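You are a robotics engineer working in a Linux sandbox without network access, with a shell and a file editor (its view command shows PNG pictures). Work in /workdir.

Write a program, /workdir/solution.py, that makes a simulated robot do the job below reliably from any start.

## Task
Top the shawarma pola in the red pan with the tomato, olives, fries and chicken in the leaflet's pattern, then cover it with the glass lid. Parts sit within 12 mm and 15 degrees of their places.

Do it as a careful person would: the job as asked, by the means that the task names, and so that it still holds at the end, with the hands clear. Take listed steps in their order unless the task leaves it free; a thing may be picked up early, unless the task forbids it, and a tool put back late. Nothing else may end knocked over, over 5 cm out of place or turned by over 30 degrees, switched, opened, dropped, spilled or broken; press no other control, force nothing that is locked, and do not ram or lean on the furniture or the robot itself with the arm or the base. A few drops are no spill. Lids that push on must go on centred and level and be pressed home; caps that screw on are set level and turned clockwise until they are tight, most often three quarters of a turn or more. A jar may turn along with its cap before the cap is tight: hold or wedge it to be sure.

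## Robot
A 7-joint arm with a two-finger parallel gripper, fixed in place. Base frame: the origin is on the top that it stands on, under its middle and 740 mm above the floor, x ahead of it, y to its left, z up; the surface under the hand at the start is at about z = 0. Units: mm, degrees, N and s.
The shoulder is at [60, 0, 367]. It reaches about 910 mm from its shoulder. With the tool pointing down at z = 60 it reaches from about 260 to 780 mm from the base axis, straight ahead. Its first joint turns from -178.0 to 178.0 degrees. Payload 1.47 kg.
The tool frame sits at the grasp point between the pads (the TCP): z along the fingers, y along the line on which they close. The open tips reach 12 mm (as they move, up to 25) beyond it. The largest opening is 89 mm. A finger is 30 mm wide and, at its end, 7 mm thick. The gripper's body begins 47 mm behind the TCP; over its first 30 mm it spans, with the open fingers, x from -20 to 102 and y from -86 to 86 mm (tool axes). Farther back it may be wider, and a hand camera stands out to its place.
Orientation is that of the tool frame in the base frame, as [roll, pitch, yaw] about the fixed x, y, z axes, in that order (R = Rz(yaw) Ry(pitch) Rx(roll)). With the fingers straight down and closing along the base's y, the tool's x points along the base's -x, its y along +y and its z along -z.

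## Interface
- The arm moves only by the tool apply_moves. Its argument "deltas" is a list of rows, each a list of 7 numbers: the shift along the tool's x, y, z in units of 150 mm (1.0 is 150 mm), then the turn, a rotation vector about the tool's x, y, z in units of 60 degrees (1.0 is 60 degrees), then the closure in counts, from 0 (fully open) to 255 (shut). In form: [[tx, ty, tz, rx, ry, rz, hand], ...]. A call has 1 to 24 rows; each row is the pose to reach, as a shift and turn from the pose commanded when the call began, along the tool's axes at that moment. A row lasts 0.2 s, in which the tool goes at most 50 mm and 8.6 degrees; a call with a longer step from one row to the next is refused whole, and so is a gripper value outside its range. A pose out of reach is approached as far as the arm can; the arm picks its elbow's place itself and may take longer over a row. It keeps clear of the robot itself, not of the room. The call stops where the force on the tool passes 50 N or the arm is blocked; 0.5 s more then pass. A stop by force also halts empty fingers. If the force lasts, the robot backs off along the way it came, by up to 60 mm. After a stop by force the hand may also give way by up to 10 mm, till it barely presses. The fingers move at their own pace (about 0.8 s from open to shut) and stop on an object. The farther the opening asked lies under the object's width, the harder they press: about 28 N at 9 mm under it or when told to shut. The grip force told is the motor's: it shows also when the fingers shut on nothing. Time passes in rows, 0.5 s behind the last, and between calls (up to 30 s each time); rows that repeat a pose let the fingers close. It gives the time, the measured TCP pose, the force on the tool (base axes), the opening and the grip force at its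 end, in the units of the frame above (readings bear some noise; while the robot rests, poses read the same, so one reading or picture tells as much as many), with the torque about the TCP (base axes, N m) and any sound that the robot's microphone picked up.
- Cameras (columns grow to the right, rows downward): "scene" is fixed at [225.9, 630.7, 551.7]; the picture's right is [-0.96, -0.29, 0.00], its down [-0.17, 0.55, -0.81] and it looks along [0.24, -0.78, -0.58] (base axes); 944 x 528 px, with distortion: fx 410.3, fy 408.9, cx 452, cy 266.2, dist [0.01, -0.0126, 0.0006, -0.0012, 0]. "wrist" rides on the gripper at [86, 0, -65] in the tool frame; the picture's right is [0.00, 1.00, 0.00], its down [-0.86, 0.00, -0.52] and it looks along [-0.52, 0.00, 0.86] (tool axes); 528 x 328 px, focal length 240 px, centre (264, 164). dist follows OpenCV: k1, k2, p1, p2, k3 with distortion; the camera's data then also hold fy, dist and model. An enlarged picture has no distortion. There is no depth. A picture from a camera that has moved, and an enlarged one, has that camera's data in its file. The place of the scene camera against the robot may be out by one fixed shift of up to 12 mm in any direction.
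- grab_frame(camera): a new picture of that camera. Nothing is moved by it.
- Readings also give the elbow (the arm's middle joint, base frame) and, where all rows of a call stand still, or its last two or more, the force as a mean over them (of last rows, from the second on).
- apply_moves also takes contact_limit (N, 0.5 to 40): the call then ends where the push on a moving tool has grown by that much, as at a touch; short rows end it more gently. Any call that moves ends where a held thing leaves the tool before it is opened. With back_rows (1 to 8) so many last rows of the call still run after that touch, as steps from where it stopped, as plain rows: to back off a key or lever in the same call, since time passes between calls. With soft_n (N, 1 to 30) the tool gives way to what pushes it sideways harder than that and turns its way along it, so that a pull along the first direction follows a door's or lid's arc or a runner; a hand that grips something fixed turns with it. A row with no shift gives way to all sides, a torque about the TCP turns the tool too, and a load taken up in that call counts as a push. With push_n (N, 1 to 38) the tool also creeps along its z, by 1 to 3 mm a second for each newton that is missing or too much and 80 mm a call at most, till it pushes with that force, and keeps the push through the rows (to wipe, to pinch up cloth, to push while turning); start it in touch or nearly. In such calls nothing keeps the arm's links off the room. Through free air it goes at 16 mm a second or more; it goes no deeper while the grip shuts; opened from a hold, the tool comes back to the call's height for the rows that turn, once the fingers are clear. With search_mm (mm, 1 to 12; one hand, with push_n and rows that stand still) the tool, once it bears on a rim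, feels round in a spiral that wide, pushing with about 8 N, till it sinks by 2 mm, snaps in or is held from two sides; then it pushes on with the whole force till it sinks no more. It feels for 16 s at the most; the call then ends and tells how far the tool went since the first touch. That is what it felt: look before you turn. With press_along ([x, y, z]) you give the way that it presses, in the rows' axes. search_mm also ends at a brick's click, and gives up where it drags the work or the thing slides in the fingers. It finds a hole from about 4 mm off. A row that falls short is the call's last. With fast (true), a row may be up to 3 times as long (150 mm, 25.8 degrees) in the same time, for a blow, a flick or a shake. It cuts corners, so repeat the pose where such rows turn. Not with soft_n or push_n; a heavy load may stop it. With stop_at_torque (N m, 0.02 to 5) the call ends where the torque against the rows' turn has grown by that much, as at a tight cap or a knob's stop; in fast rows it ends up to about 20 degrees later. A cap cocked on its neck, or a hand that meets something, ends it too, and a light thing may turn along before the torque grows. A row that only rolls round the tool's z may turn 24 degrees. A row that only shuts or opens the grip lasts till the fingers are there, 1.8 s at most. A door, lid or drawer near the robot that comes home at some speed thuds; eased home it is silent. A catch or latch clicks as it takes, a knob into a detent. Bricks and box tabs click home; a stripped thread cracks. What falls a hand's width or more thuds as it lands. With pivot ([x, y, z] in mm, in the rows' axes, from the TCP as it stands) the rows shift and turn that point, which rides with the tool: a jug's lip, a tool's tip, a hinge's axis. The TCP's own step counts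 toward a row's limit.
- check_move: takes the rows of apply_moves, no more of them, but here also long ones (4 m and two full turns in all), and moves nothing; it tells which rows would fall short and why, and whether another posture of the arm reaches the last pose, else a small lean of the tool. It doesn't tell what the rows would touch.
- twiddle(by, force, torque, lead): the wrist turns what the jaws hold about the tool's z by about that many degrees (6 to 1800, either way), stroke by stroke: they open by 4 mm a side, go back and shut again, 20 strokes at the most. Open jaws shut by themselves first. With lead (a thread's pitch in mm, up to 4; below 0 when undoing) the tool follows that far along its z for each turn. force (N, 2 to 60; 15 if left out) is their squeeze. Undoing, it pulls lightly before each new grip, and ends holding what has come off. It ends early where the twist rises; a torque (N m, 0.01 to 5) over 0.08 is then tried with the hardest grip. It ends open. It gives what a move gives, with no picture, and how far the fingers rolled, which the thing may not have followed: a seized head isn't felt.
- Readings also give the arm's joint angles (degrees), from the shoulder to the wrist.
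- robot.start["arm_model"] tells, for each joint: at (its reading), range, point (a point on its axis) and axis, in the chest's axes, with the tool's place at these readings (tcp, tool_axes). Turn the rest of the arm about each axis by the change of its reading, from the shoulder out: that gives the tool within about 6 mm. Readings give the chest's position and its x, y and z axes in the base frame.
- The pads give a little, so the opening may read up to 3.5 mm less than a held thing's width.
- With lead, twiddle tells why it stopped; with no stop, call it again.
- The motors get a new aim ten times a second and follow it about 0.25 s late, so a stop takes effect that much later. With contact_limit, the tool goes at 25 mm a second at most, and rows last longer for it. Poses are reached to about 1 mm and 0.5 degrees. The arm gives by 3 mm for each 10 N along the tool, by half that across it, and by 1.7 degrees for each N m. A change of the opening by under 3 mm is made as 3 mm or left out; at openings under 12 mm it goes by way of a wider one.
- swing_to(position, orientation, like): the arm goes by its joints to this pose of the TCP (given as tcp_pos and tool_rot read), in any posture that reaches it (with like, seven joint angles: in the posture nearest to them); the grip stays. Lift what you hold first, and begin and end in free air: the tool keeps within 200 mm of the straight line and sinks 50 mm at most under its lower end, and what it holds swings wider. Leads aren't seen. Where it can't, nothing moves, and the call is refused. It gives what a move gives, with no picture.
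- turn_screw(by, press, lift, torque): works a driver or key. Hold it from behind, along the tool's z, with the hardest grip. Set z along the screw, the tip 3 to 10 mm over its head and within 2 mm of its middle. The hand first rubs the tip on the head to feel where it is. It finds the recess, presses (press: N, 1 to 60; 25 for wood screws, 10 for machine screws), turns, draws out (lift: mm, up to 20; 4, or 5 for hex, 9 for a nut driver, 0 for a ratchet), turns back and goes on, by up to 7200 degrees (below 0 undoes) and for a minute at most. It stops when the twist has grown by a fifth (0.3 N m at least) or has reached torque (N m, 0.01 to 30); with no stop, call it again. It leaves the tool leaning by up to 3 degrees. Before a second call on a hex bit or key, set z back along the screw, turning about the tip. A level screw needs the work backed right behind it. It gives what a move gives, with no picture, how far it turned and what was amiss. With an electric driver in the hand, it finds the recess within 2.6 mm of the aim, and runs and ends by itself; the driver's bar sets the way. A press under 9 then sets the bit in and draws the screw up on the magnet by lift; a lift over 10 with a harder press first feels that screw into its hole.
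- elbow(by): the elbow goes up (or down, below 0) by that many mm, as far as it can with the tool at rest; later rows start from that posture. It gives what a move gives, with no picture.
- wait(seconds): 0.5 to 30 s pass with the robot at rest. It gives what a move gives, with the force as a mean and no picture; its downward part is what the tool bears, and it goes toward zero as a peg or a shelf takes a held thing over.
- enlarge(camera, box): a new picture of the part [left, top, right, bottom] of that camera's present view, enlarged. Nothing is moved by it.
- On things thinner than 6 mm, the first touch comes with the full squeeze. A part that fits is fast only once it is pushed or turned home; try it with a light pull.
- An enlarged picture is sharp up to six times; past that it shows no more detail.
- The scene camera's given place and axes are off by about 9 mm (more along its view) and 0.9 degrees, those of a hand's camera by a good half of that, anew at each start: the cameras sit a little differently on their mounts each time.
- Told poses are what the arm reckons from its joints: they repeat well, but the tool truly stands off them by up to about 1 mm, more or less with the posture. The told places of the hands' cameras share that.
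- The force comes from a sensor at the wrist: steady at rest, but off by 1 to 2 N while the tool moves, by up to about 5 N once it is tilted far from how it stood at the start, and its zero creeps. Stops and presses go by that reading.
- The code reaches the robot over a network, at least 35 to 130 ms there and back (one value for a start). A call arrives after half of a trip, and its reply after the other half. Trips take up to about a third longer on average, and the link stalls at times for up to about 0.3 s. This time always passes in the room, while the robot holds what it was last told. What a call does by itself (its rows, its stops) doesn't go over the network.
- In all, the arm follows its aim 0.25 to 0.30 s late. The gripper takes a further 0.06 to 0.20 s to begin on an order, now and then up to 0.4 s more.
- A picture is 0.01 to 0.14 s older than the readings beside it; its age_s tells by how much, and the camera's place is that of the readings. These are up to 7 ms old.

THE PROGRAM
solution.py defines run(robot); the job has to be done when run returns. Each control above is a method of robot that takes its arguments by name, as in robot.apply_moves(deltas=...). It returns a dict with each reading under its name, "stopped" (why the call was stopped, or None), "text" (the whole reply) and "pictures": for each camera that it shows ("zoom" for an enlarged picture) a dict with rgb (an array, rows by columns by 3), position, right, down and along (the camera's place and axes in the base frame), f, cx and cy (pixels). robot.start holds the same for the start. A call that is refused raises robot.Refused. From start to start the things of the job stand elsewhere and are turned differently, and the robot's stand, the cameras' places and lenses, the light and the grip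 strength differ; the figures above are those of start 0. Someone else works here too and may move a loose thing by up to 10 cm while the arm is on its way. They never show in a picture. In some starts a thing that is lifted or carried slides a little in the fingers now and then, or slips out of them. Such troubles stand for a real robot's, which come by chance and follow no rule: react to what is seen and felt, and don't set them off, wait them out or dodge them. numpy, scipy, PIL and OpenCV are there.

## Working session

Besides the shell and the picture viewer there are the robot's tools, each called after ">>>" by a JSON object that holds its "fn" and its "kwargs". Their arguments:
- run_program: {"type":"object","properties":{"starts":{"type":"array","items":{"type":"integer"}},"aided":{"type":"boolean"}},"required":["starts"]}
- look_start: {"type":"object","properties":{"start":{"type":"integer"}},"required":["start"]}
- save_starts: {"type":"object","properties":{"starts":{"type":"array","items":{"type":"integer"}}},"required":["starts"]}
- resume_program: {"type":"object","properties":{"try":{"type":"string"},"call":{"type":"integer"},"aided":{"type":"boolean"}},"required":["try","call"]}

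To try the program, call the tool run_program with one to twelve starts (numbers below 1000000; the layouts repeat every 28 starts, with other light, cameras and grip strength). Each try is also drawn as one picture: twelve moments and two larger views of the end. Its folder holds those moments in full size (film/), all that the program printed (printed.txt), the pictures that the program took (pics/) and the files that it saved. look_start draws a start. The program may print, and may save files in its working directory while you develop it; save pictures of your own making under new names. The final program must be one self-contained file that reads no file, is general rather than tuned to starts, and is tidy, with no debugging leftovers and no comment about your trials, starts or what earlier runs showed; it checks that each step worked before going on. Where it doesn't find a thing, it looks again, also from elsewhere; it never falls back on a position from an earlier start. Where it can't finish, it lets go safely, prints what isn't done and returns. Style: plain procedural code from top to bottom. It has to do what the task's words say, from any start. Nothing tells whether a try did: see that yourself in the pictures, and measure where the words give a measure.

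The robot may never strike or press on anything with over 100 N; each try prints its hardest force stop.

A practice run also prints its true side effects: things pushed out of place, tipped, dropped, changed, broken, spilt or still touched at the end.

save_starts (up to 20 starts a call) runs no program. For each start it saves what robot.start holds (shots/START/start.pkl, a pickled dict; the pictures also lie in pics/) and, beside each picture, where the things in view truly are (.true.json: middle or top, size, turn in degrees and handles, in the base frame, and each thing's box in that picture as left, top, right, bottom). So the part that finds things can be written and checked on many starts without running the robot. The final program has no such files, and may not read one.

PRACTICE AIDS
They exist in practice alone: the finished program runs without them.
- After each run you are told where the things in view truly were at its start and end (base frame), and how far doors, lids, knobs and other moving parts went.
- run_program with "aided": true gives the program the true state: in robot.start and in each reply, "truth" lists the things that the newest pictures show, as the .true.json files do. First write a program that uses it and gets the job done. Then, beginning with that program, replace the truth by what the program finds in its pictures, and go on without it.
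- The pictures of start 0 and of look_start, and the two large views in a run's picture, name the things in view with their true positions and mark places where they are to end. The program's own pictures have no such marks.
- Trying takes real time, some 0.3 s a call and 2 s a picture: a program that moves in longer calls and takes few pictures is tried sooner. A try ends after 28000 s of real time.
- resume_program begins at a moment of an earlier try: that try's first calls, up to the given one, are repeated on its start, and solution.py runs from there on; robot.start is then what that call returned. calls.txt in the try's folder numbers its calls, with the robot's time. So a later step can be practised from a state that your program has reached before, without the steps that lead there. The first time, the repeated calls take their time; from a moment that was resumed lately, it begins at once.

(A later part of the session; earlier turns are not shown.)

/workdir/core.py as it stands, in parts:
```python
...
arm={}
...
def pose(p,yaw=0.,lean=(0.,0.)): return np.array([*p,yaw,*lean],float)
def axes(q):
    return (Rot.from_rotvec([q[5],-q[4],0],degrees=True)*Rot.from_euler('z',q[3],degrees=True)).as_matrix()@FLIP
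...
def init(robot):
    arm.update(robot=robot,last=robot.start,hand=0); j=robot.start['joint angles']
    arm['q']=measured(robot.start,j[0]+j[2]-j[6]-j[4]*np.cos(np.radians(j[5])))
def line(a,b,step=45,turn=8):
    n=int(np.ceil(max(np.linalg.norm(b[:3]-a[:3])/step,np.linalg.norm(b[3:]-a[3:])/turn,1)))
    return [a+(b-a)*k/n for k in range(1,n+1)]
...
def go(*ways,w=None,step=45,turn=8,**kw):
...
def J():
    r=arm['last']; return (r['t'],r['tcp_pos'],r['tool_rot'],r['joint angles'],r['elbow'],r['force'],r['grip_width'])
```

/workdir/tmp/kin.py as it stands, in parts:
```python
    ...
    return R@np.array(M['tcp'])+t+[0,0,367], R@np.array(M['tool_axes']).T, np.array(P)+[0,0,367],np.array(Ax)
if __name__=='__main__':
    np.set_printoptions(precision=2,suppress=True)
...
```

>>> {"fn": "run_program", "kwargs": {"starts": [0,2,4,9,13,18,19,21,23,27], "aided": true}}

```text
start 0: the program ran to its end; ended at 32 s after 35 calls; force stops 0; side effects: none; picture: runs/011_start0/film.png
truly, at the start (base frame, mm): red nonstick pan middle [553.0, -45.0, 38.0], turned -180.0 degrees; glass lid middle [843.0, -108.0, 40.0], turned 91.0 degrees; french fry middle [290.0, -327.0, 6.0], turned 123.0 degrees; chicken piece middle [383.0, 1.0, 18.0], turned -154.0 degrees; olive ring middle [413.0, 70.0, 15.0], turned 0.0 degrees; french fry middle [223.0, -180.0, 16.0], turned -175.0 degrees; chicken piece middle [273.0, -43.0, 18.0], turned 165.0 degrees; olive ring middle [362.0, -50.0, 15.0], turned -62.0 degrees; french fry middle [328.0, -138.0, 16.0], turned -179.0 degrees; chicken piece middle [198.0, -43.0, 18.0], turned 176.0 degrees; olive ring middle [313.0, 70.0, 15.0], turned 0.0 degrees; french fry middle [237.0, -144.0, 16.0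], turned 177.0 degrees; chicken piece middle [271.0, 157.0, 8.0], turned -152.0 degrees; olive ring middle [250.0, 71.0, 15.0], turned 160.0 degrees; french fry middle [328.0, -96.0, 16.0], turned -176.0 degrees; chicken piece middle [273.0, 11.0, 18.0], turned -178.0 degrees
truly, at the end (base frame, mm): red nonstick pan middle [553.0, -45.0, 38.0], turned -180.0 degrees; glass lid middle [843.0, -108.0, 40.0], turned 91.0 degrees; french fry middle [290.0, -327.0, 6.0], turned 123.0 degrees; chicken piece middle [383.0, 1.0, 18.0], turned -154.0 degrees; olive ring middle [413.0, 70.0, 15.0], turned 0.0 degrees; french fry middle [223.0, -180.0, 16.0], turned -175.0 degrees; chicken piece middle [273.0, -43.0, 18.0], turned 165.0 degrees; olive ring middle [362.0, -50.0, 15.0], turned -62.0 degrees; french fry middle [328.0, -138.0, 16.0], turned -179.0 degrees; chicken piece middle [198.0, -43.0, 18.0], turned 176.0 degrees; olive ring middle [313.0, 70.0, 15.0], turned 0.0 degrees; french fry middle [237.0, -144.0, 16.0], turned 177.0 degrees; chicken piece middle [271.0, 157.0, 8.0], turned -152.0 degrees; olive ring middle [250.0, 71.0, 15.0], turned 160.0 degrees; french fry middle [328.0, -96.0, 16.0], turned -176.0 degrees; chicken piece middle [273.0, 11.0, 18.0], turned -178.0 degrees
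done

start 2: the program ran to its end; ended at 35 s after 41 calls; force stops 0; side effects: none; picture: runs/011_start2/film.png
truly, at the start (base frame, mm): red nonstick pan middle [553.0, -95.0, 38.0], turned -180.0 degrees; glass lid middle [872.0, -45.0, 40.0], turned 90.0 degrees; french fry middle [221.0, -334.0, 6.0], turned -121.0 degrees; chicken piece middle [348.0, -93.0, 18.0], turned -180.0 degrees; olive ring middle [281.0, 83.0, 10.0], turned -166.0 degrees; french fry middle [223.0, -230.0, 16.0], turned -175.0 degrees; chicken piece middle [273.0, -93.0, 18.0], turned 165.0 degrees; olive ring middle [401.0, 84.0, 10.0], turned -51.0 degrees; french fry middle [328.0, -188.0, 16.0], turned -179.0 degrees; chicken piece middle [198.0, -93.0, 18.0], turned 176.0 degrees; olive ring middle [323.0, 30.0, 15.0], turned -48.0 degrees; french fry middle [223.0, -188.0, 16.0], turned -177.0 degrees; chicken piece middle [382.0, -36.0, 18.0], turned -30.0 degrees; olive ring middle [263.0, 32.0, 15.0], turned 0.0 degrees; french fry middle [328.0, -146.0, 16.0], turned -176.0 degrees; chicken piece middle [296.0, -31.0, 18.0], turned -126.0 degrees
truly, at the end (base frame, mm): red nonstick pan middle [553.0, -95.0, 38.0], turned -180.0 degrees; glass lid middle [872.0, -45.0, 40.0], turned 90.0 degrees; french fry middle [221.0, -334.0, 6.0], turned -121.0 degrees; chicken piece middle [348.0, -93.0, 18.0], turned -180.0 degrees; olive ring middle [281.0, 83.0, 10.0], turned -166.0 degrees; french fry middle [223.0, -230.0, 16.0], turned -175.0 degrees; chicken piece middle [273.0, -93.0, 18.0], turned 165.0 degrees; olive ring middle [401.0, 84.0, 10.0], turned -51.0 degrees; french fry middle [328.0, -188.0, 16.0], turned -179.0 degrees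; chicken piece middle [198.0, -93.0, 18.0], turned 176.0 degrees; olive ring middle [323.0, 30.0, 15.0], turned -48.0 degrees; french fry middle [223.0, -188.0, 16.0], turned -177.0 degrees; chicken piece middle [382.0, -36.0, 18.0], turned -30.0 degrees; olive ring middle [263.0, 32.0, 15.0], turned 0.0 degrees; french fry middle [328.0, -146.0, 16.0], turned -176.0 degrees; chicken piece middle [296.0, -31.0, 18.0], turned -126.0 degrees
done

start 4: the program ran to its end; ended at 32 s after 35 calls; force stops 0; side effects: none; picture: runs/011_start4/film.png
truly, at the start (base frame, mm): red nonstick pan middle [553.0, -45.0, 38.0], turned -180.0 degrees; glass lid middle [898.0, -85.0, 40.0], turned -4.0 degrees; french fry middle [294.0, -362.0, 6.0], turned 172.0 degrees; chicken piece middle [393.0, -75.0, 18.0], turned -1.0 degrees; olive ring middle [389.0, 139.0, 9.0], turned -178.0 degrees; french fry middle [223.0, -180.0, 16.0], turned -175.0 degrees; chicken piece middle [273.0, -43.0, 18.0], turned 165.0 degrees; olive ring middle [402.0, -14.0, 15.0], turned 64.0 degrees; french fry middle [328.0, -138.0, 16.0], turned -179.0 degrees; chicken piece middle [198.0, -43.0, 18.0], turned 176.0 degrees; olive ring middle [334.0, 89.0, 15.0], turned -10.0 degrees; french fry middle [223.0, -138.0, 16.0], turned -177.0 degrees; chicken piece middle [379.0, 30.0, 18.0], turned -168.0 degrees; olive ring middle [263.0, 82.0, 15.0], turned 0.0 degrees; french fry middle [332.0, -41.0, 16.0], turned 48.0 degrees; chicken piece middle [273.0, 11.0, 18.0], turned -178.0 degrees
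truly, at the end (base frame, mm): red nonstick pan middle [553.0, -45.0, 38.0], turned -180.0 degrees; glass lid middle [898.0, -85.0, 40.0], turned -4.0 degrees; french fry middle [294.0, -362.0, 6.0], turned 172.0 degrees; chicken piece middle [393.0, -75.0, 18.0], turned -1.0 degrees; olive ring middle [389.0, 139.0, 9.0], turned -178.0 degrees; french fry middle [223.0, -180.0, 16.0], turned -175.0 degrees; chicken piece middle [273.0, -43.0, 18.0], turned 165.0 degrees; olive ring middle [402.0, -14.0, 15.0], turned 64.0 degrees; french fry middle [328.0, -138.0, 16.0], turned -179.0 degrees; chicken piece middle [198.0, -43.0, 18.0], turned 176.0 degrees; olive ring middle [334.0, 89.0, 15.0], turned -10.0 degrees; french fry middle [223.0, -138.0, 16.0], turned -177.0 degrees; chicken piece middle [379.0, 30.0, 18.0], turned -168.0 degrees; olive ring middle [263.0, 82.0, 15.0], turned 0.0 degrees; french fry middle [332.0, -41.0, 16.0], turned 48.0 degrees; chicken piece middle [273.0, 11.0, 18.0], turned -178.0 degrees
done

start 9: the program ran to its end; ended at 36 s after 41 calls; force stops 0; side effects: none; picture: runs/011_start9/film.png
truly, at the start (base frame, mm): red nonstick pan middle [553.0, -45.0, 38.0], turned -180.0 degrees; glass lid middle [904.0, -77.0, 40.0], turned -94.0 degrees; french fry middle [192.0, -294.0, 6.0], turned -27.0 degrees; chicken piece middle [344.0, -61.0, 18.0], turned 175.0 degrees; olive ring middle [395.0, 34.0, 15.0], turned 68.0 degrees; french fry middle [223.0, -180.0, 16.0], turned -175.0 degrees; chicken piece middle [273.0, -43.0, 18.0], turned 165.0 degrees; olive ring middle [281.0, 139.0, 9.0], turned 177.0 degrees; french fry middle [337.0, -145.0, 16.0], turned 166.0 degrees; chicken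 piece middle [198.0, -43.0, 18.0], turned 176.0 degrees; olive ring middle [336.0, -13.0, 15.0], turned 177.0 degrees; french fry middle [223.0, -138.0, 16.0], turned -177.0 degrees; chicken piece middle [391.0, 138.0, 12.0], turned -174.0 degrees; olive ring middle [250.0, 50.0, 15.0], turned -112.0 degrees; french fry middle [328.0, -96.0, 16.0], turned -176.0 degrees; chicken piece middle [292.0, 5.0, 18.0], turned 99.0 degrees
truly, at the end (base frame, mm): red nonstick pan middle [553.0, -45.0, 38.0], turned -180.0 degrees; glass lid middle [904.0, -77.0, 40.0], turned -94.0 degrees; french fry middle [192.0, -294.0, 6.0], turned -27.0 degrees; chicken piece middle [344.0, -61.0, 18.0], turned 175.0 degrees; olive ring middle [395.0, 34.0, 15.0], turned 68.0 degrees; french fry middle [223.0, -180.0, 16.0], turned -175.0 degrees; chicken piece middle [273.0, -43.0, 18.0], turned 165.0 degrees; olive ring middle [281.0, 139.0, 9.0], turned 177.0 degrees; french fry middle [337.0, -145.0, 16.0], turned 166.0 degrees; chicken piece middle [198.0, -43.0, 18.0], turned 176.0 degrees; olive ring middle [336.0, -13.0, 15.0], turned 177.0 degrees; french fry middle [223.0, -138.0, 16.0], turned -177.0 degrees; chicken piece middle [391.0, 138.0, 12.0], turned -174.0 degrees; olive ring middle [250.0, 50.0, 15.0], turned -112.0 degrees; french fry middle [328.0, -96.0, 16.0], turned -176.0 degrees; chicken piece middle [292.0, 5.0, 18.0], turned 99.0 degrees
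done

start 13: the program ran to its end; ended at 29 s after 32 calls; force stops 0; side effects: none; picture: runs/011_start13/film.png
truly, at the start (base frame, mm): red nonstick pan middle [557.0, -41.0, 38.0], turned 180.0 degrees; glass lid middle [876.0, -5.0, 40.0], turned -81.0 degrees; french fry middle [284.0, -210.0, 16.0], turned -86.0 degrees; chicken piece middle [222.0, 137.0, 15.0], turned 100.0 degrees; olive ring middle [417.0, 74.0, 15.0], turned 0.0 degrees; french fry middle [226.0, -176.0, 16.0], turned -175.0 degrees; chicken piece middle [316.0, -55.0, 18.0], turned 4.0 degrees; olive ring middle [292.0, 118.0, 15.0], turned 170.0 degrees; french fry middle [332.0, -134.0, 16.0], turned -179.0 degrees; chicken piece middle [202.0, -38.0, 18.0], turned 175.0 degrees; olive ring middle [324.0, 42.0, 15.0], turned 53.0 degrees; french fry middle [227.0, -134.0, 16.0], turned -177.0 degrees; chicken piece middle [378.0, -26.0, 18.0], turned 27.0 degrees; olive ring middle [267.0, 86.0, 15.0], turned 0.0 degrees; french fry middle [332.0, -92.0, 16.0], turned -176.0 degrees; chicken piece middle [277.0, 15.0, 18.0], turned -179.0 degrees
truly, at the end (base frame, mm): red nonstick pan middle [557.0, -41.0, 38.0], turned 180.0 degrees; glass lid middle [876.0, -5.0, 40.0], turned -81.0 degrees; french fry middle [284.0, -210.0, 16.0], turned -86.0 degrees; chicken piece middle [222.0, 137.0, 15.0], turned 100.0 degrees; olive ring middle [417.0, 74.0, 15.0], turned 0.0 degrees; french fry middle [226.0, -176.0, 16.0], turned -175.0 degrees; chicken piece middle [316.0, -55.0, 18.0], turned 4.0 degrees; olive ring middle [292.0, 118.0, 15.0], turned 170.0 degrees; french fry middle [332.0, -134.0, 16.0], turned -179.0 degrees; chicken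 piece middle [202.0, -38.0, 18.0], turned 175.0 degrees; olive ring middle [324.0, 42.0, 15.0], turned 53.0 degrees; french fry middle [227.0, -134.0, 16.0], turned -177.0 degrees; chicken piece middle [378.0, -26.0, 18.0], turned 27.0 degrees; olive ring middle [267.0, 86.0, 15.0], turned 0.0 degrees; french fry middle [332.0, -92.0, 16.0], turned -176.0 degrees; chicken piece middle [277.0, 15.0, 18.0], turned -179.0 degrees
done

start 18: the program ran to its end; ended at 32 s after 35 calls; force stops 0; side effects: none; picture: runs/011_start18/film.png
truly, at the start (base frame, mm): red nonstick pan middle [553.0, -45.0, 38.0], turned -180.0 degrees; glass lid middle [872.0, 3.0, 40.0], turned -3.0 degrees; french fry middle [275.0, -240.0, 6.0], turned -18.0 degrees; chicken piece middle [367.0, 123.0, 18.0], turned -89.0 degrees; olive ring middle [378.0, 83.0, 15.0], turned 90.0 degrees; french fry middle [223.0, -180.0, 16.0], turned -175.0 degrees; chicken piece middle [298.0, -20.0, 18.0], turned 161.0 degrees; olive ring middle [402.0, -53.0, 15.0], turned 41.0 degrees; french fry middle [328.0, -138.0, 16.0], turned -179.0 degrees; chicken piece middle [222.0, -32.0, 18.0], turned -152.0 degrees; olive ring middle [305.0, 94.0, 15.0], turned -12.0 degrees; french fry middle [223.0, -138.0, 16.0], turned -177.0 degrees; chicken piece middle [243.0, 159.0, 8.0], turned 6.0 degrees; olive ring middle [263.0, 82.0, 15.0], turned 0.0 degrees; french fry middle [328.0, -96.0, 16.0], turned -176.0 degrees; chicken piece middle [313.0, 28.0, 18.0], turned 164.0 degrees
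truly, at the end (base frame, mm): red nonstick pan middle [553.0, -45.0, 38.0], turned -180.0 degrees; glass lid middle [872.0, 3.0, 40.0], turned -3.0 degrees; french fry middle [275.0, -240.0, 6.0], turned -18.0 degrees; chicken piece middle [367.0, 123.0, 18.0], turned -89.0 degrees; olive ring middle [378.0, 83.0, 15.0], turned 90.0 degrees; french fry middle [223.0, -180.0, 16.0], turned -175.0 degrees; chicken piece middle [298.0, -20.0, 18.0], turned 161.0 degrees; olive ring middle [402.0, -53.0, 15.0], turned 41.0 degrees; french fry middle [328.0, -138.0, 16.0], turned -179.0 degrees; chicken piece middle [222.0, -32.0, 18.0], turned -152.0 degrees; olive ring middle [305.0, 94.0, 15.0], turned -12.0 degrees; french fry middle [223.0, -138.0, 16.0], turned -177.0 degrees; chicken piece middle [243.0, 159.0, 8.0], turned 6.0 degrees; olive ring middle [263.0, 82.0, 15.0], turned 0.0 degrees; french fry middle [328.0, -96.0, 16.0], turned -176.0 degrees; chicken piece middle [313.0, 28.0, 18.0], turned 164.0 degrees
done

start 19: the program ran to its end; ended at 35 s after 41 calls; force stops 0; side effects: none; picture: runs/011_start19/film.png
truly, at the start (base frame, mm): red nonstick pan middle [553.0, -45.0, 38.0], turned -180.0 degrees; glass lid middle [897.0, -28.0, 40.0], turned 164.0 degrees; french fry middle [314.0, -377.0, 6.0], turned -72.0 degrees; chicken piece middle [320.0, 136.0, 14.0], turned -98.0 degrees; olive ring middle [402.0, 95.0, 15.0], turned 25.0 degrees; french fry middle [223.0, -180.0, 16.0], turned -175.0 degrees; chicken piece middle [273.0, -43.0, 18.0], turned 165.0 degrees; olive ring middle [389.0, 135.0, 9.0], turned 69.0 degrees; french fry middle [328.0, -138.0, 16.0], turned -179.0 degrees; chicken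 piece middle [228.0, -46.0, 18.0], turned 82.0 degrees; olive ring middle [333.0, 70.0, 15.0], turned 121.0 degrees; french fry middle [223.0, -138.0, 16.0], turned -177.0 degrees; chicken piece middle [377.0, 16.0, 18.0], turned -115.0 degrees; olive ring middle [244.0, 18.0, 15.0], turned -179.0 degrees; french fry middle [328.0, -96.0, 16.0], turned -176.0 degrees; chicken piece middle [293.0, 3.0, 18.0], turned 23.0 degrees
truly, at the end (base frame, mm): red nonstick pan middle [553.0, -45.0, 38.0], turned -180.0 degrees; glass lid middle [897.0, -28.0, 40.0], turned 164.0 degrees; french fry middle [314.0, -377.0, 6.0], turned -72.0 degrees; chicken piece middle [320.0, 136.0, 14.0], turned -98.0 degrees; olive ring middle [402.0, 95.0, 15.0], turned 25.0 degrees; french fry middle [223.0, -180.0, 16.0], turned -175.0 degrees; chicken piece middle [273.0, -43.0, 18.0], turned 165.0 degrees; olive ring middle [389.0, 135.0, 9.0], turned 69.0 degrees; french fry middle [328.0, -138.0, 16.0], turned -179.0 degrees; chicken piece middle [228.0, -46.0, 18.0], turned 82.0 degrees; olive ring middle [333.0, 70.0, 15.0], turned 121.0 degrees; french fry middle [223.0, -138.0, 16.0], turned -177.0 degrees; chicken piece middle [377.0, 16.0, 18.0], turned -115.0 degrees; olive ring middle [244.0, 18.0, 15.0], turned -179.0 degrees; french fry middle [328.0, -96.0, 16.0], turned -176.0 degrees; chicken piece middle [293.0, 3.0, 18.0], turned 23.0 degrees
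done

start 21: the program ran to its end; ended at 33 s after 35 calls; force stops 0; side effects: none; picture: runs/011_start21/film.png
truly, at the start (base frame, mm): red nonstick pan middle [555.0, -54.0, 38.0], turned 179.0 degrees; glass lid middle [909.0, -17.0, 40.0], turned 85.0 degrees; french fry middle [293.0, -235.0, 13.0], turned 80.0 degrees; chicken piece middle [390.0, 3.0, 18.0], turned 126.0 degrees; olive ring middle [347.0, 13.0, 15.0], turned 174.0 degrees; french fry middle [222.0, -182.0, 16.0], turned -176.0 degrees; chicken piece middle [337.0, -51.0, 18.0], turned -88.0 degrees; olive ring middle [410.0, 47.0, 15.0], turned -1.0 degrees; french fry middle [328.0, -142.0, 16.0], turned 180.0 degrees; chicken piece middle [200.0, -44.0, 18.0], turned 174.0 degrees; olive ring middle [317.0, 86.0, 15.0], turned 41.0 degrees; french fry middle [223.0, -140.0, 16.0], turned -178.0 degrees; chicken piece middle [370.0, 128.0, 15.0], turned 127.0 degrees; olive ring middle [247.0, 113.0, 15.0], turned -49.0 degrees; french fry middle [329.0, -100.0, 16.0], turned -177.0 degrees; chicken piece middle [276.0, 8.0, 18.0], turned -180.0 degrees
truly, at the end (base frame, mm): red nonstick pan middle [555.0, -54.0, 38.0], turned 179.0 degrees; glass lid middle [909.0, -17.0, 40.0], turned 85.0 degrees; french fry middle [293.0, -235.0, 13.0], turned 80.0 degrees; chicken piece middle [390.0, 3.0, 18.0], turned 126.0 degrees; olive ring middle [347.0, 13.0, 15.0], turned 174.0 degrees; french fry middle [222.0, -182.0, 16.0], turned -176.0 degrees; chicken piece middle [337.0, -51.0, 18.0], turned -88.0 degrees; olive ring middle [410.0, 47.0, 15.0], turned -1.0 degrees; french fry middle [328.0, -142.0, 16.0], turned 180.0 degrees; chicken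 piece middle [200.0, -44.0, 18.0], turned 174.0 degrees; olive ring middle [317.0, 86.0, 15.0], turned 41.0 degrees; french fry middle [223.0, -140.0, 16.0], turned -178.0 degrees; chicken piece middle [370.0, 128.0, 15.0], turned 127.0 degrees; olive ring middle [247.0, 113.0, 15.0], turned -49.0 degrees; french fry middle [329.0, -100.0, 16.0], turned -177.0 degrees; chicken piece middle [276.0, 8.0, 18.0], turned -180.0 degrees
done

start 23: the program ran to its end; ended at 25 s after 29 calls; force stops 0; side effects: none; picture: runs/011_start23/film.png
truly, at the start (base frame, mm): red nonstick pan middle [553.0, -45.0, 38.0], turned -180.0 degrees; glass lid middle [843.0, -65.0, 40.0], turned 180.0 degrees; french fry middle [295.0, -290.0, 6.0], turned -87.0 degrees; chicken piece middle [396.0, 21.0, 18.0], turned 67.0 degrees; olive ring middle [376.0, 79.0, 15.0], turned -138.0 degrees; french fry middle [229.0, -194.0, 16.0], turned 58.0 degrees; chicken piece middle [273.0, -43.0, 18.0], turned 165.0 degrees; olive ring middle [396.0, -69.0, 15.0], turned 145.0 degrees; french fry middle [328.0, -138.0, 16.0], turned -179.0 degrees; chicken piece middle [201.0, -57.0, 18.0], turned 82.0 degrees; olive ring middle [301.0, 74.0, 15.0], turned 134.0 degrees; french fry middle [223.0, -138.0, 16.0], turned -177.0 degrees; chicken piece middle [345.0, -35.0, 18.0], turned -38.0 degrees; olive ring middle [217.0, 101.0, 15.0], turned -111.0 degrees; french fry middle [328.0, -96.0, 16.0], turned -176.0 degrees; chicken piece middle [273.0, 11.0, 18.0], turned -178.0 degrees
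truly, at the end (base frame, mm): red nonstick pan middle [553.0, -45.0, 38.0], turned -180.0 degrees; glass lid middle [843.0, -65.0, 40.0], turned 180.0 degrees; french fry middle [295.0, -290.0, 6.0], turned -87.0 degrees; chicken piece middle [396.0, 21.0, 18.0], turned 67.0 degrees; olive ring middle [376.0, 79.0, 15.0], turned -138.0 degrees; french fry middle [229.0, -194.0, 16.0], turned 58.0 degrees; chicken piece middle [273.0, -43.0, 18.0], turned 165.0 degrees; olive ring middle [396.0, -69.0, 15.0], turned 145.0 degrees; french fry middle [328.0, -138.0, 16.0], turned -179.0 degrees; chicken piece middle [201.0, -57.0, 18.0], turned 82.0 degrees; olive ring middle [301.0, 74.0, 15.0], turned 134.0 degrees; french fry middle [223.0, -138.0, 16.0], turned -177.0 degrees; chicken piece middle [345.0, -35.0, 18.0], turned -38.0 degrees; olive ring middle [217.0, 101.0, 15.0], turned -111.0 degrees; french fry middle [328.0, -96.0, 16.0], turned -176.0 degrees; chicken piece middle [273.0, 11.0, 18.0], turned -178.0 degrees
done

start 27: the program ran to its end; ended at 30 s after 35 calls; force stops 0; side effects: none; picture: runs/011_start27/film.png
truly, at the start (base frame, mm): red nonstick pan middle [553.0, -45.0, 38.0], turned -180.0 degrees; glass lid middle [866.0, -75.0, 40.0], turned -7.0 degrees; french fry middle [297.0, -240.0, 12.0], turned -119.0 degrees; chicken piece middle [393.0, -57.0, 18.0], turned -43.0 degrees; olive ring middle [347.0, 134.0, 10.0], turned 88.0 degrees; french fry middle [223.0, -180.0, 16.0], turned -175.0 degrees; chicken piece middle [297.0, -54.0, 18.0], turned 74.0 degrees; olive ring middle [398.0, 53.0, 15.0], turned 39.0 degrees; french fry middle [328.0, -138.0, 16.0], turned -179.0 degrees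; chicken piece middle [198.0, -43.0, 18.0], turned 176.0 degrees; olive ring middle [329.0, 52.0, 15.0], turned -147.0 degrees; french fry middle [223.0, -138.0, 16.0], turned -177.0 degrees; chicken piece middle [348.0, 11.0, 18.0], turned 168.0 degrees; olive ring middle [248.0, -28.0, 15.0], turned -38.0 degrees; french fry middle [328.0, -96.0, 16.0], turned -176.0 degrees; chicken piece middle [273.0, 11.0, 18.0], turned -178.0 degrees
truly, at the end (base frame, mm): red nonstick pan middle [553.0, -45.0, 38.0], turned -180.0 degrees; glass lid middle [866.0, -75.0, 40.0], turned -7.0 degrees; french fry middle [297.0, -240.0, 12.0], turned -119.0 degrees; chicken piece middle [393.0, -57.0, 18.0], turned -43.0 degrees; olive ring middle [347.0, 134.0, 10.0], turned 88.0 degrees; french fry middle [223.0, -180.0, 16.0], turned -175.0 degrees; chicken piece middle [297.0, -54.0, 18.0], turned 74.0 degrees; olive ring middle [398.0, 53.0, 15.0], turned 39.0 degrees; french fry middle [328.0, -138.0, 16.0], turned -179.0 degrees; chicken piece middle [198.0, -43.0, 18.0], turned 176.0 degrees; olive ring middle [329.0, 52.0, 15.0], turned -147.0 degrees; french fry middle [223.0, -138.0, 16.0], turned -177.0 degrees; chicken piece middle [348.0, 11.0, 18.0], turned 168.0 degrees; olive ring middle [248.0, -28.0, 15.0], turned -38.0 degrees; french fry middle [328.0, -96.0, 16.0], turned -176.0 degrees; chicken piece middle [273.0, 11.0, 18.0], turned -178.0 degrees
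done
```

```bash
cd /workdir
cat > data.py <<'EOF'
import pickle,glob,numpy as np
from PIL import Image,ImageDraw
def load(pat='runs/011_*'):
    return {d.split('/')[-1]:pickle.load(open(d+'/data.pkl','rb')) for d in sorted(glob.glob('/workdir/'+pat))}
def sheet(ims,cols,sc=1.0,out='/workdir/tmp/a.png'):
    w,h=int(ims[0][1].shape[1]*sc),int(ims[0][1].shape[0]*sc)
    W=Image.new('RGB',(w*cols,h*((len(ims)+cols-1)//cols)))
    for k,(n,a) in enumerate(ims):
        im=Image.fromarray(a).convert('RGB').resize((w,h),Image.LANCZOS); ImageDraw.Draw(im).text((3,3),n,fill=(255,255,0),font_size=13)
        W.paste(im,(k%cols*w,k//cols*h))
    W.save(out)
EOF
python3 -c "
from data import *
X=load(); ims=[]
for n,x in X.items():
    for d in x['D']:
        if d['tag'] in('oddZ','odd2Z','tomatoZ'): ims.append((n[4:]+d['tag'],d['pic']['rgb'][:,64:464]))
        if d['tag']=='tomatoZ': print(n,[(t['name'],t['centre'],t['size'],t['tilt']) for t in d['truth'] if 'tom' in t['name']],len(d['truth']))
sheet(ims,8,0.58)
"
```

```text
011_start0 [] 16
011_start13 [] 16
011_start18 [] 16
011_start19 [] 16
011_start2 [] 16
011_start21 [] 16
011_start23 [] 16
011_start27 [] 16
011_start4 [] 16
011_start9 [] 16
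```

View /workdir/tmp/a.png

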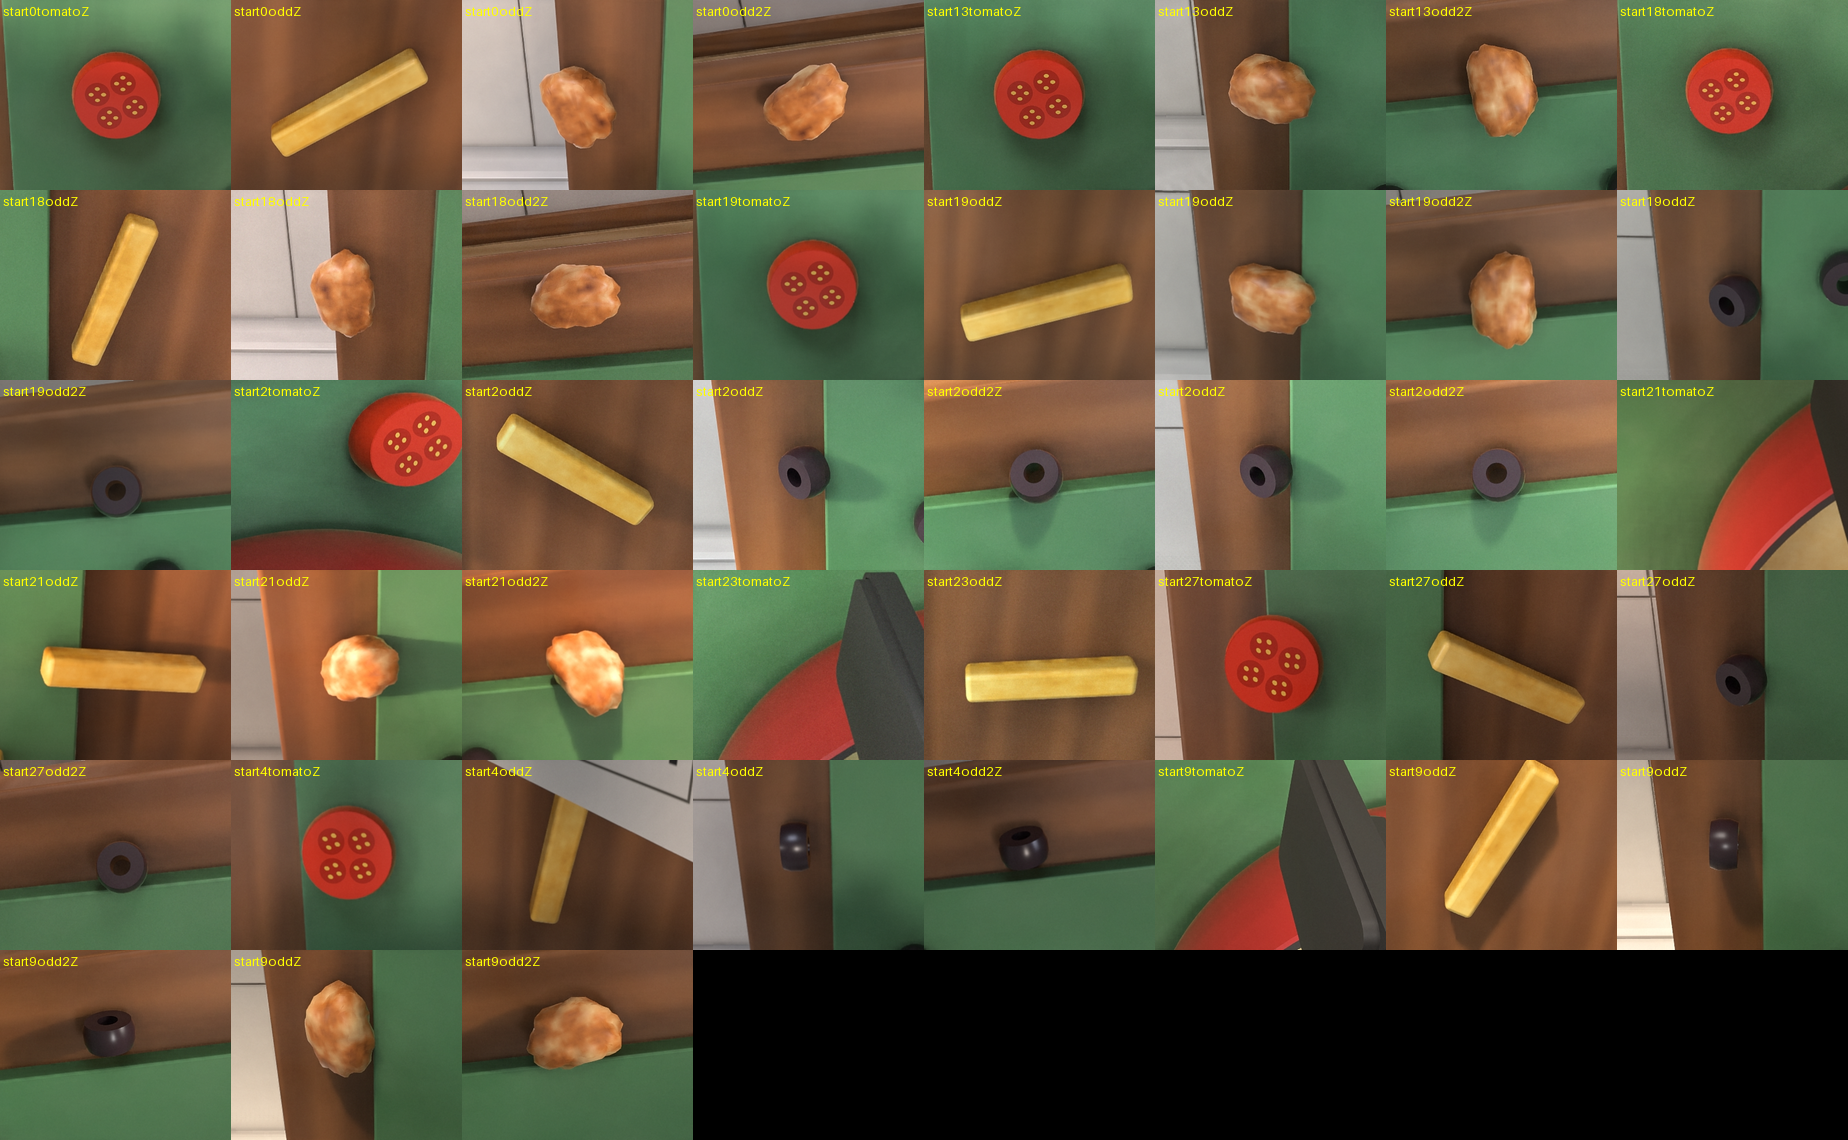

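```bash
cd /workdir; cat > tmp/cal.py <<'EOF'
import sys; sys.path.insert(0,'/workdir')
from data import *
import cv2
from scipy.spatial.transform import Rotation as Rot
from scipy.optimize import least_squares
from scipy import ndimage as ndi
np.set_printoptions(precision=2,suppress=True,linewidth=200)
def cam(pic,fix=np.zeros(6)):
    R=np.column_stack([pic['right'],pic['down'],pic['along']])
    return dict(o=pic['position']+R@fix[:3],R=R@Rot.from_rotvec(fix[3:],degrees=True).as_matrix(),f=pic['f'],c=np.array([pic['cx'],pic['cy']]))
def project(v,P):
    d=(np.asarray(P,float)-v['o'])@v['R']; return d[...,:2]/d[...,2:]*v['f']+v['c']
def onplane(v,U,z):
    U=np.asarray(U,float); d=np.concatenate([(U-v['c'])/v['f'],np.ones(U.shape[:-1]+(1,))],-1)@v['R'].T
    return v['o']+d*((z-v['o'][2])/d[...,2:])
def sample(im,U): return cv2.remap(im,U[...,0].astype('f4'),U[...,1].astype('f4'),cv2.INTER_LINEAR,borderValue=np.nan)
def edge(pic,c):
    v=cam(pic); a=np.radians(np.arange(0,360,3))[:,None]; r=np.arange(92,128,.5)
    U=project(v,np.stack([c[0]+r*np.cos(a),c[1]+r*np.sin(a),30+0*r*a],-1))
    g=sample(pic['rgb'][...,0].astype('f4'),U)
    d=-ndi.gaussian_filter1d(g,2,axis=1,order=1); ok=np.isfinite(d).all(1); d=np.nan_to_num(d); k=d.argmax(1).clip(1,len(r)-2); i=np.arange(len(k))
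    w=np.clip(d-0.5*d[i,k][:,None],0,None)*(abs(np.arange(len(r))-k[:,None])<8); kk=(w*np.arange(len(r))).sum(1)/(w.sum(1)+1e-9)
    ok&=d[i,k]>0.4*np.median(d[i,k][ok]); rr=r[0]+.5*kk
    return project(v,np.stack([c[0]+rr*np.cos(a[:,0]),c[1]+rr*np.sin(a[:,0]),30+0*rr],-1))[ok]
def calib(x,free=True):
    c=np.array(x['start'][0]['centre'][:2]); P=[d['pic'] for d in x['D'] if d['tag'] in('S2','C')]; E=[edge(p,c) for p in P]
    def res(t):
        out=[]
        for p,e in zip(P,E):
            v=cam(p,t[:6]); q=onplane(v,e,30+t[10]); out.append((np.hypot(*(q[:,:2]-t[6:8]).T)-t[8]-t[9]*(v['o'][2]-30)/240))
        return np.concatenate(out+[t[:3]/5,t[3:6]/.5,[(t[8]-110)/(3 if free else .1),t[9]/.3,t[10]/(.3 if free else .01)]])
    s=least_squares(res,[0,0,0,0,0,0,*c,110,0,0],loss='soft_l1',f_scale=.5)
    return s.x,np.median(abs(s.fun)),c
if __name__=='__main__':
    for n,x in load().items():
        t,e,c=calib(x); print(n,t[:6],t[6:8]-c,t[8:],round(e,2))
EOF
python3 tmp/cal.py
```

```text
011_start0 [ 0.2  -1.21 -3.08  0.34 -0.14  0.14] [-0.61  0.96] [120.62  -0.11   0.46] 0.26
011_start13 [-0.05  2.73 -0.17  0.42  0.26 -0.43] [ 0.26 -0.35] [121.32  -0.25   0.08] 0.21
011_start18 [ 0.93 -4.55 -5.99 -0.38  0.31 -0.47] [ 0.48 -0.19] [120.82  -0.1    0.16] 0.16
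011_start19 [-0.71 -7.64  5.58 -0.26  0.42 -0.82] [-0.64 -0.45] [118.15   0.74   0.09] 0.34
011_start2 [1.86 3.65 4.7  0.63 0.12 0.38] [-0.22 -0.63] [123.38  -1.4    0.05] 0.19
011_start21 [-3.96  1.25 -8.07  0.39  0.26  0.31] [-0.4 -0.2] [121.87  -0.51   1.36] 0.26
011_start23 [-6.22 -6.68  4.46 -0.23  0.64  0.65] [-0.01  0.51] [119.64   0.1    0.01] 0.37
011_start27 [-3.99 -4.99  4.98  0.06  0.38  0.01] [-2.03  0.47] [119.4    0.    -0.02] 0.34
011_start4 [ 7.13  6.75 -9.78 -0.03 -0.13  0.38] [-1.08 -0.7 ] [121.12  -0.95   7.18] 0.36
011_start9 [-0.59  5.88  4.06 -0.01  0.65  0.87] [-1.02  0.16] [121.97  -1.25   2.58] 0.23
```

```bash
cd /workdir; cat core.py > solution.py; cat >> solution.py <<'EOF'
def run(robot):
    init(robot); pic=robot.start['pictures']['scene']; print(arm['q'])
    go(pose([400,100,330],0),pose([330,250,330],-73),w=30)
    for yaw,lean in ((-73,[0,0]),(17,[0,0])):
        go(pose([330,250,450],yaw,lean))
        d=np.array([330,250,480])-pic['position']; u=np.array([d@pic['right'],d@pic['down']])/(d@pic['along'])*pic['f']+[pic['cx'],pic['cy']]; print(u,J())
        r=robot.enlarge(camera='scene',box=[int(u[0]-190),int(max(0,u[1]-110)),int(u[0]+190),int(max(0,u[1]-110)+215)])
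        pickle.dump((r['pictures']['zoom'],arm['q']),open(f'side{yaw}.pkl','wb'))
EOF
sed -i 's/450\]/330]/; s/250,480/250,370/' solution.py; grep -n "330" solution.py
```

```text
37:    go(pose([400,100,330],0),pose([330,250,330],-73),w=30)
39:        go(pose([330,250,330],yaw,lean))
40:        d=np.array([330,250,370])-pic['position']; u=np.array([d@pic['right'],d@pic['down']])/(d@pic['along'])*pic['f']+[pic['cx'],pic['cy']]; print(u,J())
```

>>> {"fn": "resume_program", "kwargs": {"try": "runs/008_start0", "call": 6}}

```text
start 0: the program crashed; ended at 10 s after 0 calls; force stops 0; side effects: none; picture: runs/012_start0/film.png
truly, at the start (base frame, mm): red nonstick pan middle [553.0, -45.0, 38.0], turned -180.0 degrees; glass lid middle [843.0, -108.0, 40.0], turned 91.0 degrees; french fry middle [290.0, -327.0, 6.0], turned 123.0 degrees; chicken piece middle [383.0, 1.0, 18.0], turned -154.0 degrees; olive ring middle [413.0, 70.0, 15.0], turned 0.0 degrees; french fry middle [223.0, -180.0, 16.0], turned -175.0 degrees; chicken piece middle [273.0, -43.0, 18.0], turned 165.0 degrees; olive ring middle [362.0, -50.0, 15.0], turned -62.0 degrees; french fry middle [328.0, -138.0, 16.0], turned -179.0 degrees; chicken piece middle [198.0, -43.0, 18.0], turned 176.0 degrees; olive ring middle [313.0, 70.0, 15.0], turned 0.0 degrees; french fry middle [237.0, -144.0, 16.0], turned 177.0 degrees; chicken piece middle [271.0, 157.0, 8.0], turned -152.0 degrees; olive ring middle [250.0, 71.0, 15.0], turned 160.0 degrees; french fry middle [328.0, -96.0, 16.0], turned -176.0 degrees; chicken piece middle [273.0, 11.0, 18.0], turned -178.0 degrees
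truly, at the end (base frame, mm): red nonstick pan middle [553.0, -45.0, 38.0], turned -180.0 degrees; glass lid middle [843.0, -108.0, 40.0], turned 91.0 degrees; french fry middle [290.0, -327.0, 6.0], turned 123.0 degrees; chicken piece middle [383.0, 1.0, 18.0], turned -154.0 degrees; olive ring middle [413.0, 70.0, 15.0], turned 0.0 degrees; french fry middle [223.0, -180.0, 16.0], turned -175.0 degrees; chicken piece middle [273.0, -43.0, 18.0], turned 165.0 degrees; olive ring middle [362.0, -50.0, 15.0], turned -62.0 degrees; french fry middle [328.0, -138.0, 16.0], turned -179.0 degrees; chicken piece middle [198.0, -43.0, 18.0], turned 176.0 degrees; olive ring middle [313.0, 70.0, 15.0], turned 0.0 degrees; french fry middle [237.0, -144.0, 16.0], turned 177.0 degrees; chicken piece middle [271.0, 157.0, 8.0], turned -152.0 degrees; olive ring middle [250.0, 71.0, 15.0], turned 160.0 degrees; french fry middle [328.0, -96.0, 16.0], turned -176.0 degrees; chicken piece middle [273.0, 11.0, 18.0], turned -178.0 degrees
Traceback (most recent call last):
  File "solution.py", line 36, in run
    init(robot); pic=robot.start['pictures']['scene']; print(arm['q'])
                     ~~~~~~~~~~~~~~~~~~~~~~~^^^^^^^^^
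KeyError: 'scene'
```

```bash
cd /workdir; sed -i "s/pic=robot.start\['pictures'\]\['scene'\]/pic=robot.grab_frame(camera='scene')['pictures']['scene']/" solution.py
```

```text
(no output)
```

>>> {"fn": "resume_program", "kwargs": {"try": "runs/008_start0", "call": 6}}

```text
start 0: the program ran to its end; ended at 18 s after 6 calls; force stops 0; side effects: none; picture: runs/013_start0/film.png
truly, at the start (base frame, mm): red nonstick pan middle [553.0, -45.0, 38.0], turned -180.0 degrees; glass lid middle [843.0, -108.0, 40.0], turned 91.0 degrees; french fry middle [290.0, -327.0, 6.0], turned 123.0 degrees; chicken piece middle [383.0, 1.0, 18.0], turned -154.0 degrees; olive ring middle [413.0, 70.0, 15.0], turned 0.0 degrees; french fry middle [223.0, -180.0, 16.0], turned -175.0 degrees; chicken piece middle [273.0, -43.0, 18.0], turned 165.0 degrees; olive ring middle [362.0, -50.0, 15.0], turned -62.0 degrees; french fry middle [328.0, -138.0, 16.0], turned -179.0 degrees; chicken piece middle [198.0, -43.0, 18.0], turned 176.0 degrees; olive ring middle [313.0, 70.0, 15.0], turned 0.0 degrees; french fry middle [237.0, -144.0, 16.0], turned 177.0 degrees; chicken piece middle [271.0, 157.0, 8.0], turned -152.0 degrees; olive ring middle [250.0, 71.0, 15.0], turned 160.0 degrees; french fry middle [328.0, -96.0, 16.0], turned -176.0 degrees; chicken piece middle [273.0, 11.0, 18.0], turned -178.0 degrees
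truly, at the end (base frame, mm): red nonstick pan middle [553.0, -45.0, 38.0], turned -180.0 degrees; glass lid middle [843.0, -108.0, 40.0], turned 91.0 degrees; french fry middle [290.0, -327.0, 6.0], turned 123.0 degrees; chicken piece middle [383.0, 1.0, 18.0], turned -154.0 degrees; olive ring middle [413.0, 70.0, 15.0], turned 0.0 degrees; french fry middle [223.0, -180.0, 16.0], turned -175.0 degrees; chicken piece middle [273.0, -43.0, 18.0], turned 165.0 degrees; olive ring middle [362.0, -50.0, 15.0], turned -62.0 degrees; french fry middle [328.0, -138.0, 16.0], turned -179.0 degrees; chicken piece middle [198.0, -43.0, 18.0], turned 176.0 degrees; olive ring middle [313.0, 70.0, 15.0], turned 0.0 degrees; french fry middle [237.0, -144.0, 16.0], turned 177.0 degrees; chicken piece middle [271.0, 157.0, 8.0], turned -152.0 degrees; olive ring middle [250.0, 71.0, 15.0], turned 160.0 degrees; french fry middle [328.0, -96.0, 16.0], turned -176.0 degrees; chicken piece middle [273.0, 11.0, 18.0], turned -178.0 degrees
[ 4.19400000e+02  1.00000000e-01  3.30500000e+02  4.45350392e-02
  3.10001884e+01 -1.55996469e-01]
[463.78992696 188.78530234] (14.6, [330.6, 249.3, 330.6], [-180.0, 0.0, -72.9], [9.5, -22.8, 29.8, 135.8, 12.3, 64.9, 104.9], [-14.9, 14.0, 655.0], [-0.1, -0.1, -0.1], 30.0)
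[463.78992696 188.78530234] (17.7, [331.1, 249.5, 330.2], [-180.0, -0.1, 17.0], [24.0, -20.5, 16.9, 136.1, 6.5, 63.7, 20.1], [2.9, -8.9, 658.8], [-0.1, -0.5, 0.0], 30.0)
```

```bash
cd /workdir; cat > tmp/side.py <<'EOF'
import sys; sys.path.insert(0,'/workdir'); sys.path.insert(0,'/workdir/tmp')
from cal import *
from core import axes
ims=[]
for yaw in (-73,17):
    pic,q=pickle.load(open(f'/workdir/runs/013_start0/side{yaw}.pkl','rb')); v=cam(pic); R=axes(q)
    a,b=np.meshgrid(np.arange(-130,130,.3),np.arange(-200,50,.3))
    P=q[:3]+a[...,None]*R[:,1 if yaw<0 else 0]+b[...,None]*R[:,2]
    im=(255*(sample(pic['rgb'],project(v,P))/255)**.6).astype('u1')
    for k in range(-120,130,20): cv2.line(im,(int((k+130)/.3),0),(int((k+130)/.3),2000),(255,0,0) if k==0 else (0,200,255),1)
    for k in range(-200,50,20): cv2.line(im,(0,int((k+200)/.3)),(2000,int((k+200)/.3)),(255,0,0) if k==0 else (0,200,255),1)
    ims.append((str(yaw),im))
sheet(ims,2)
EOF
python3 tmp/side.py
```

```text
(no output)
```

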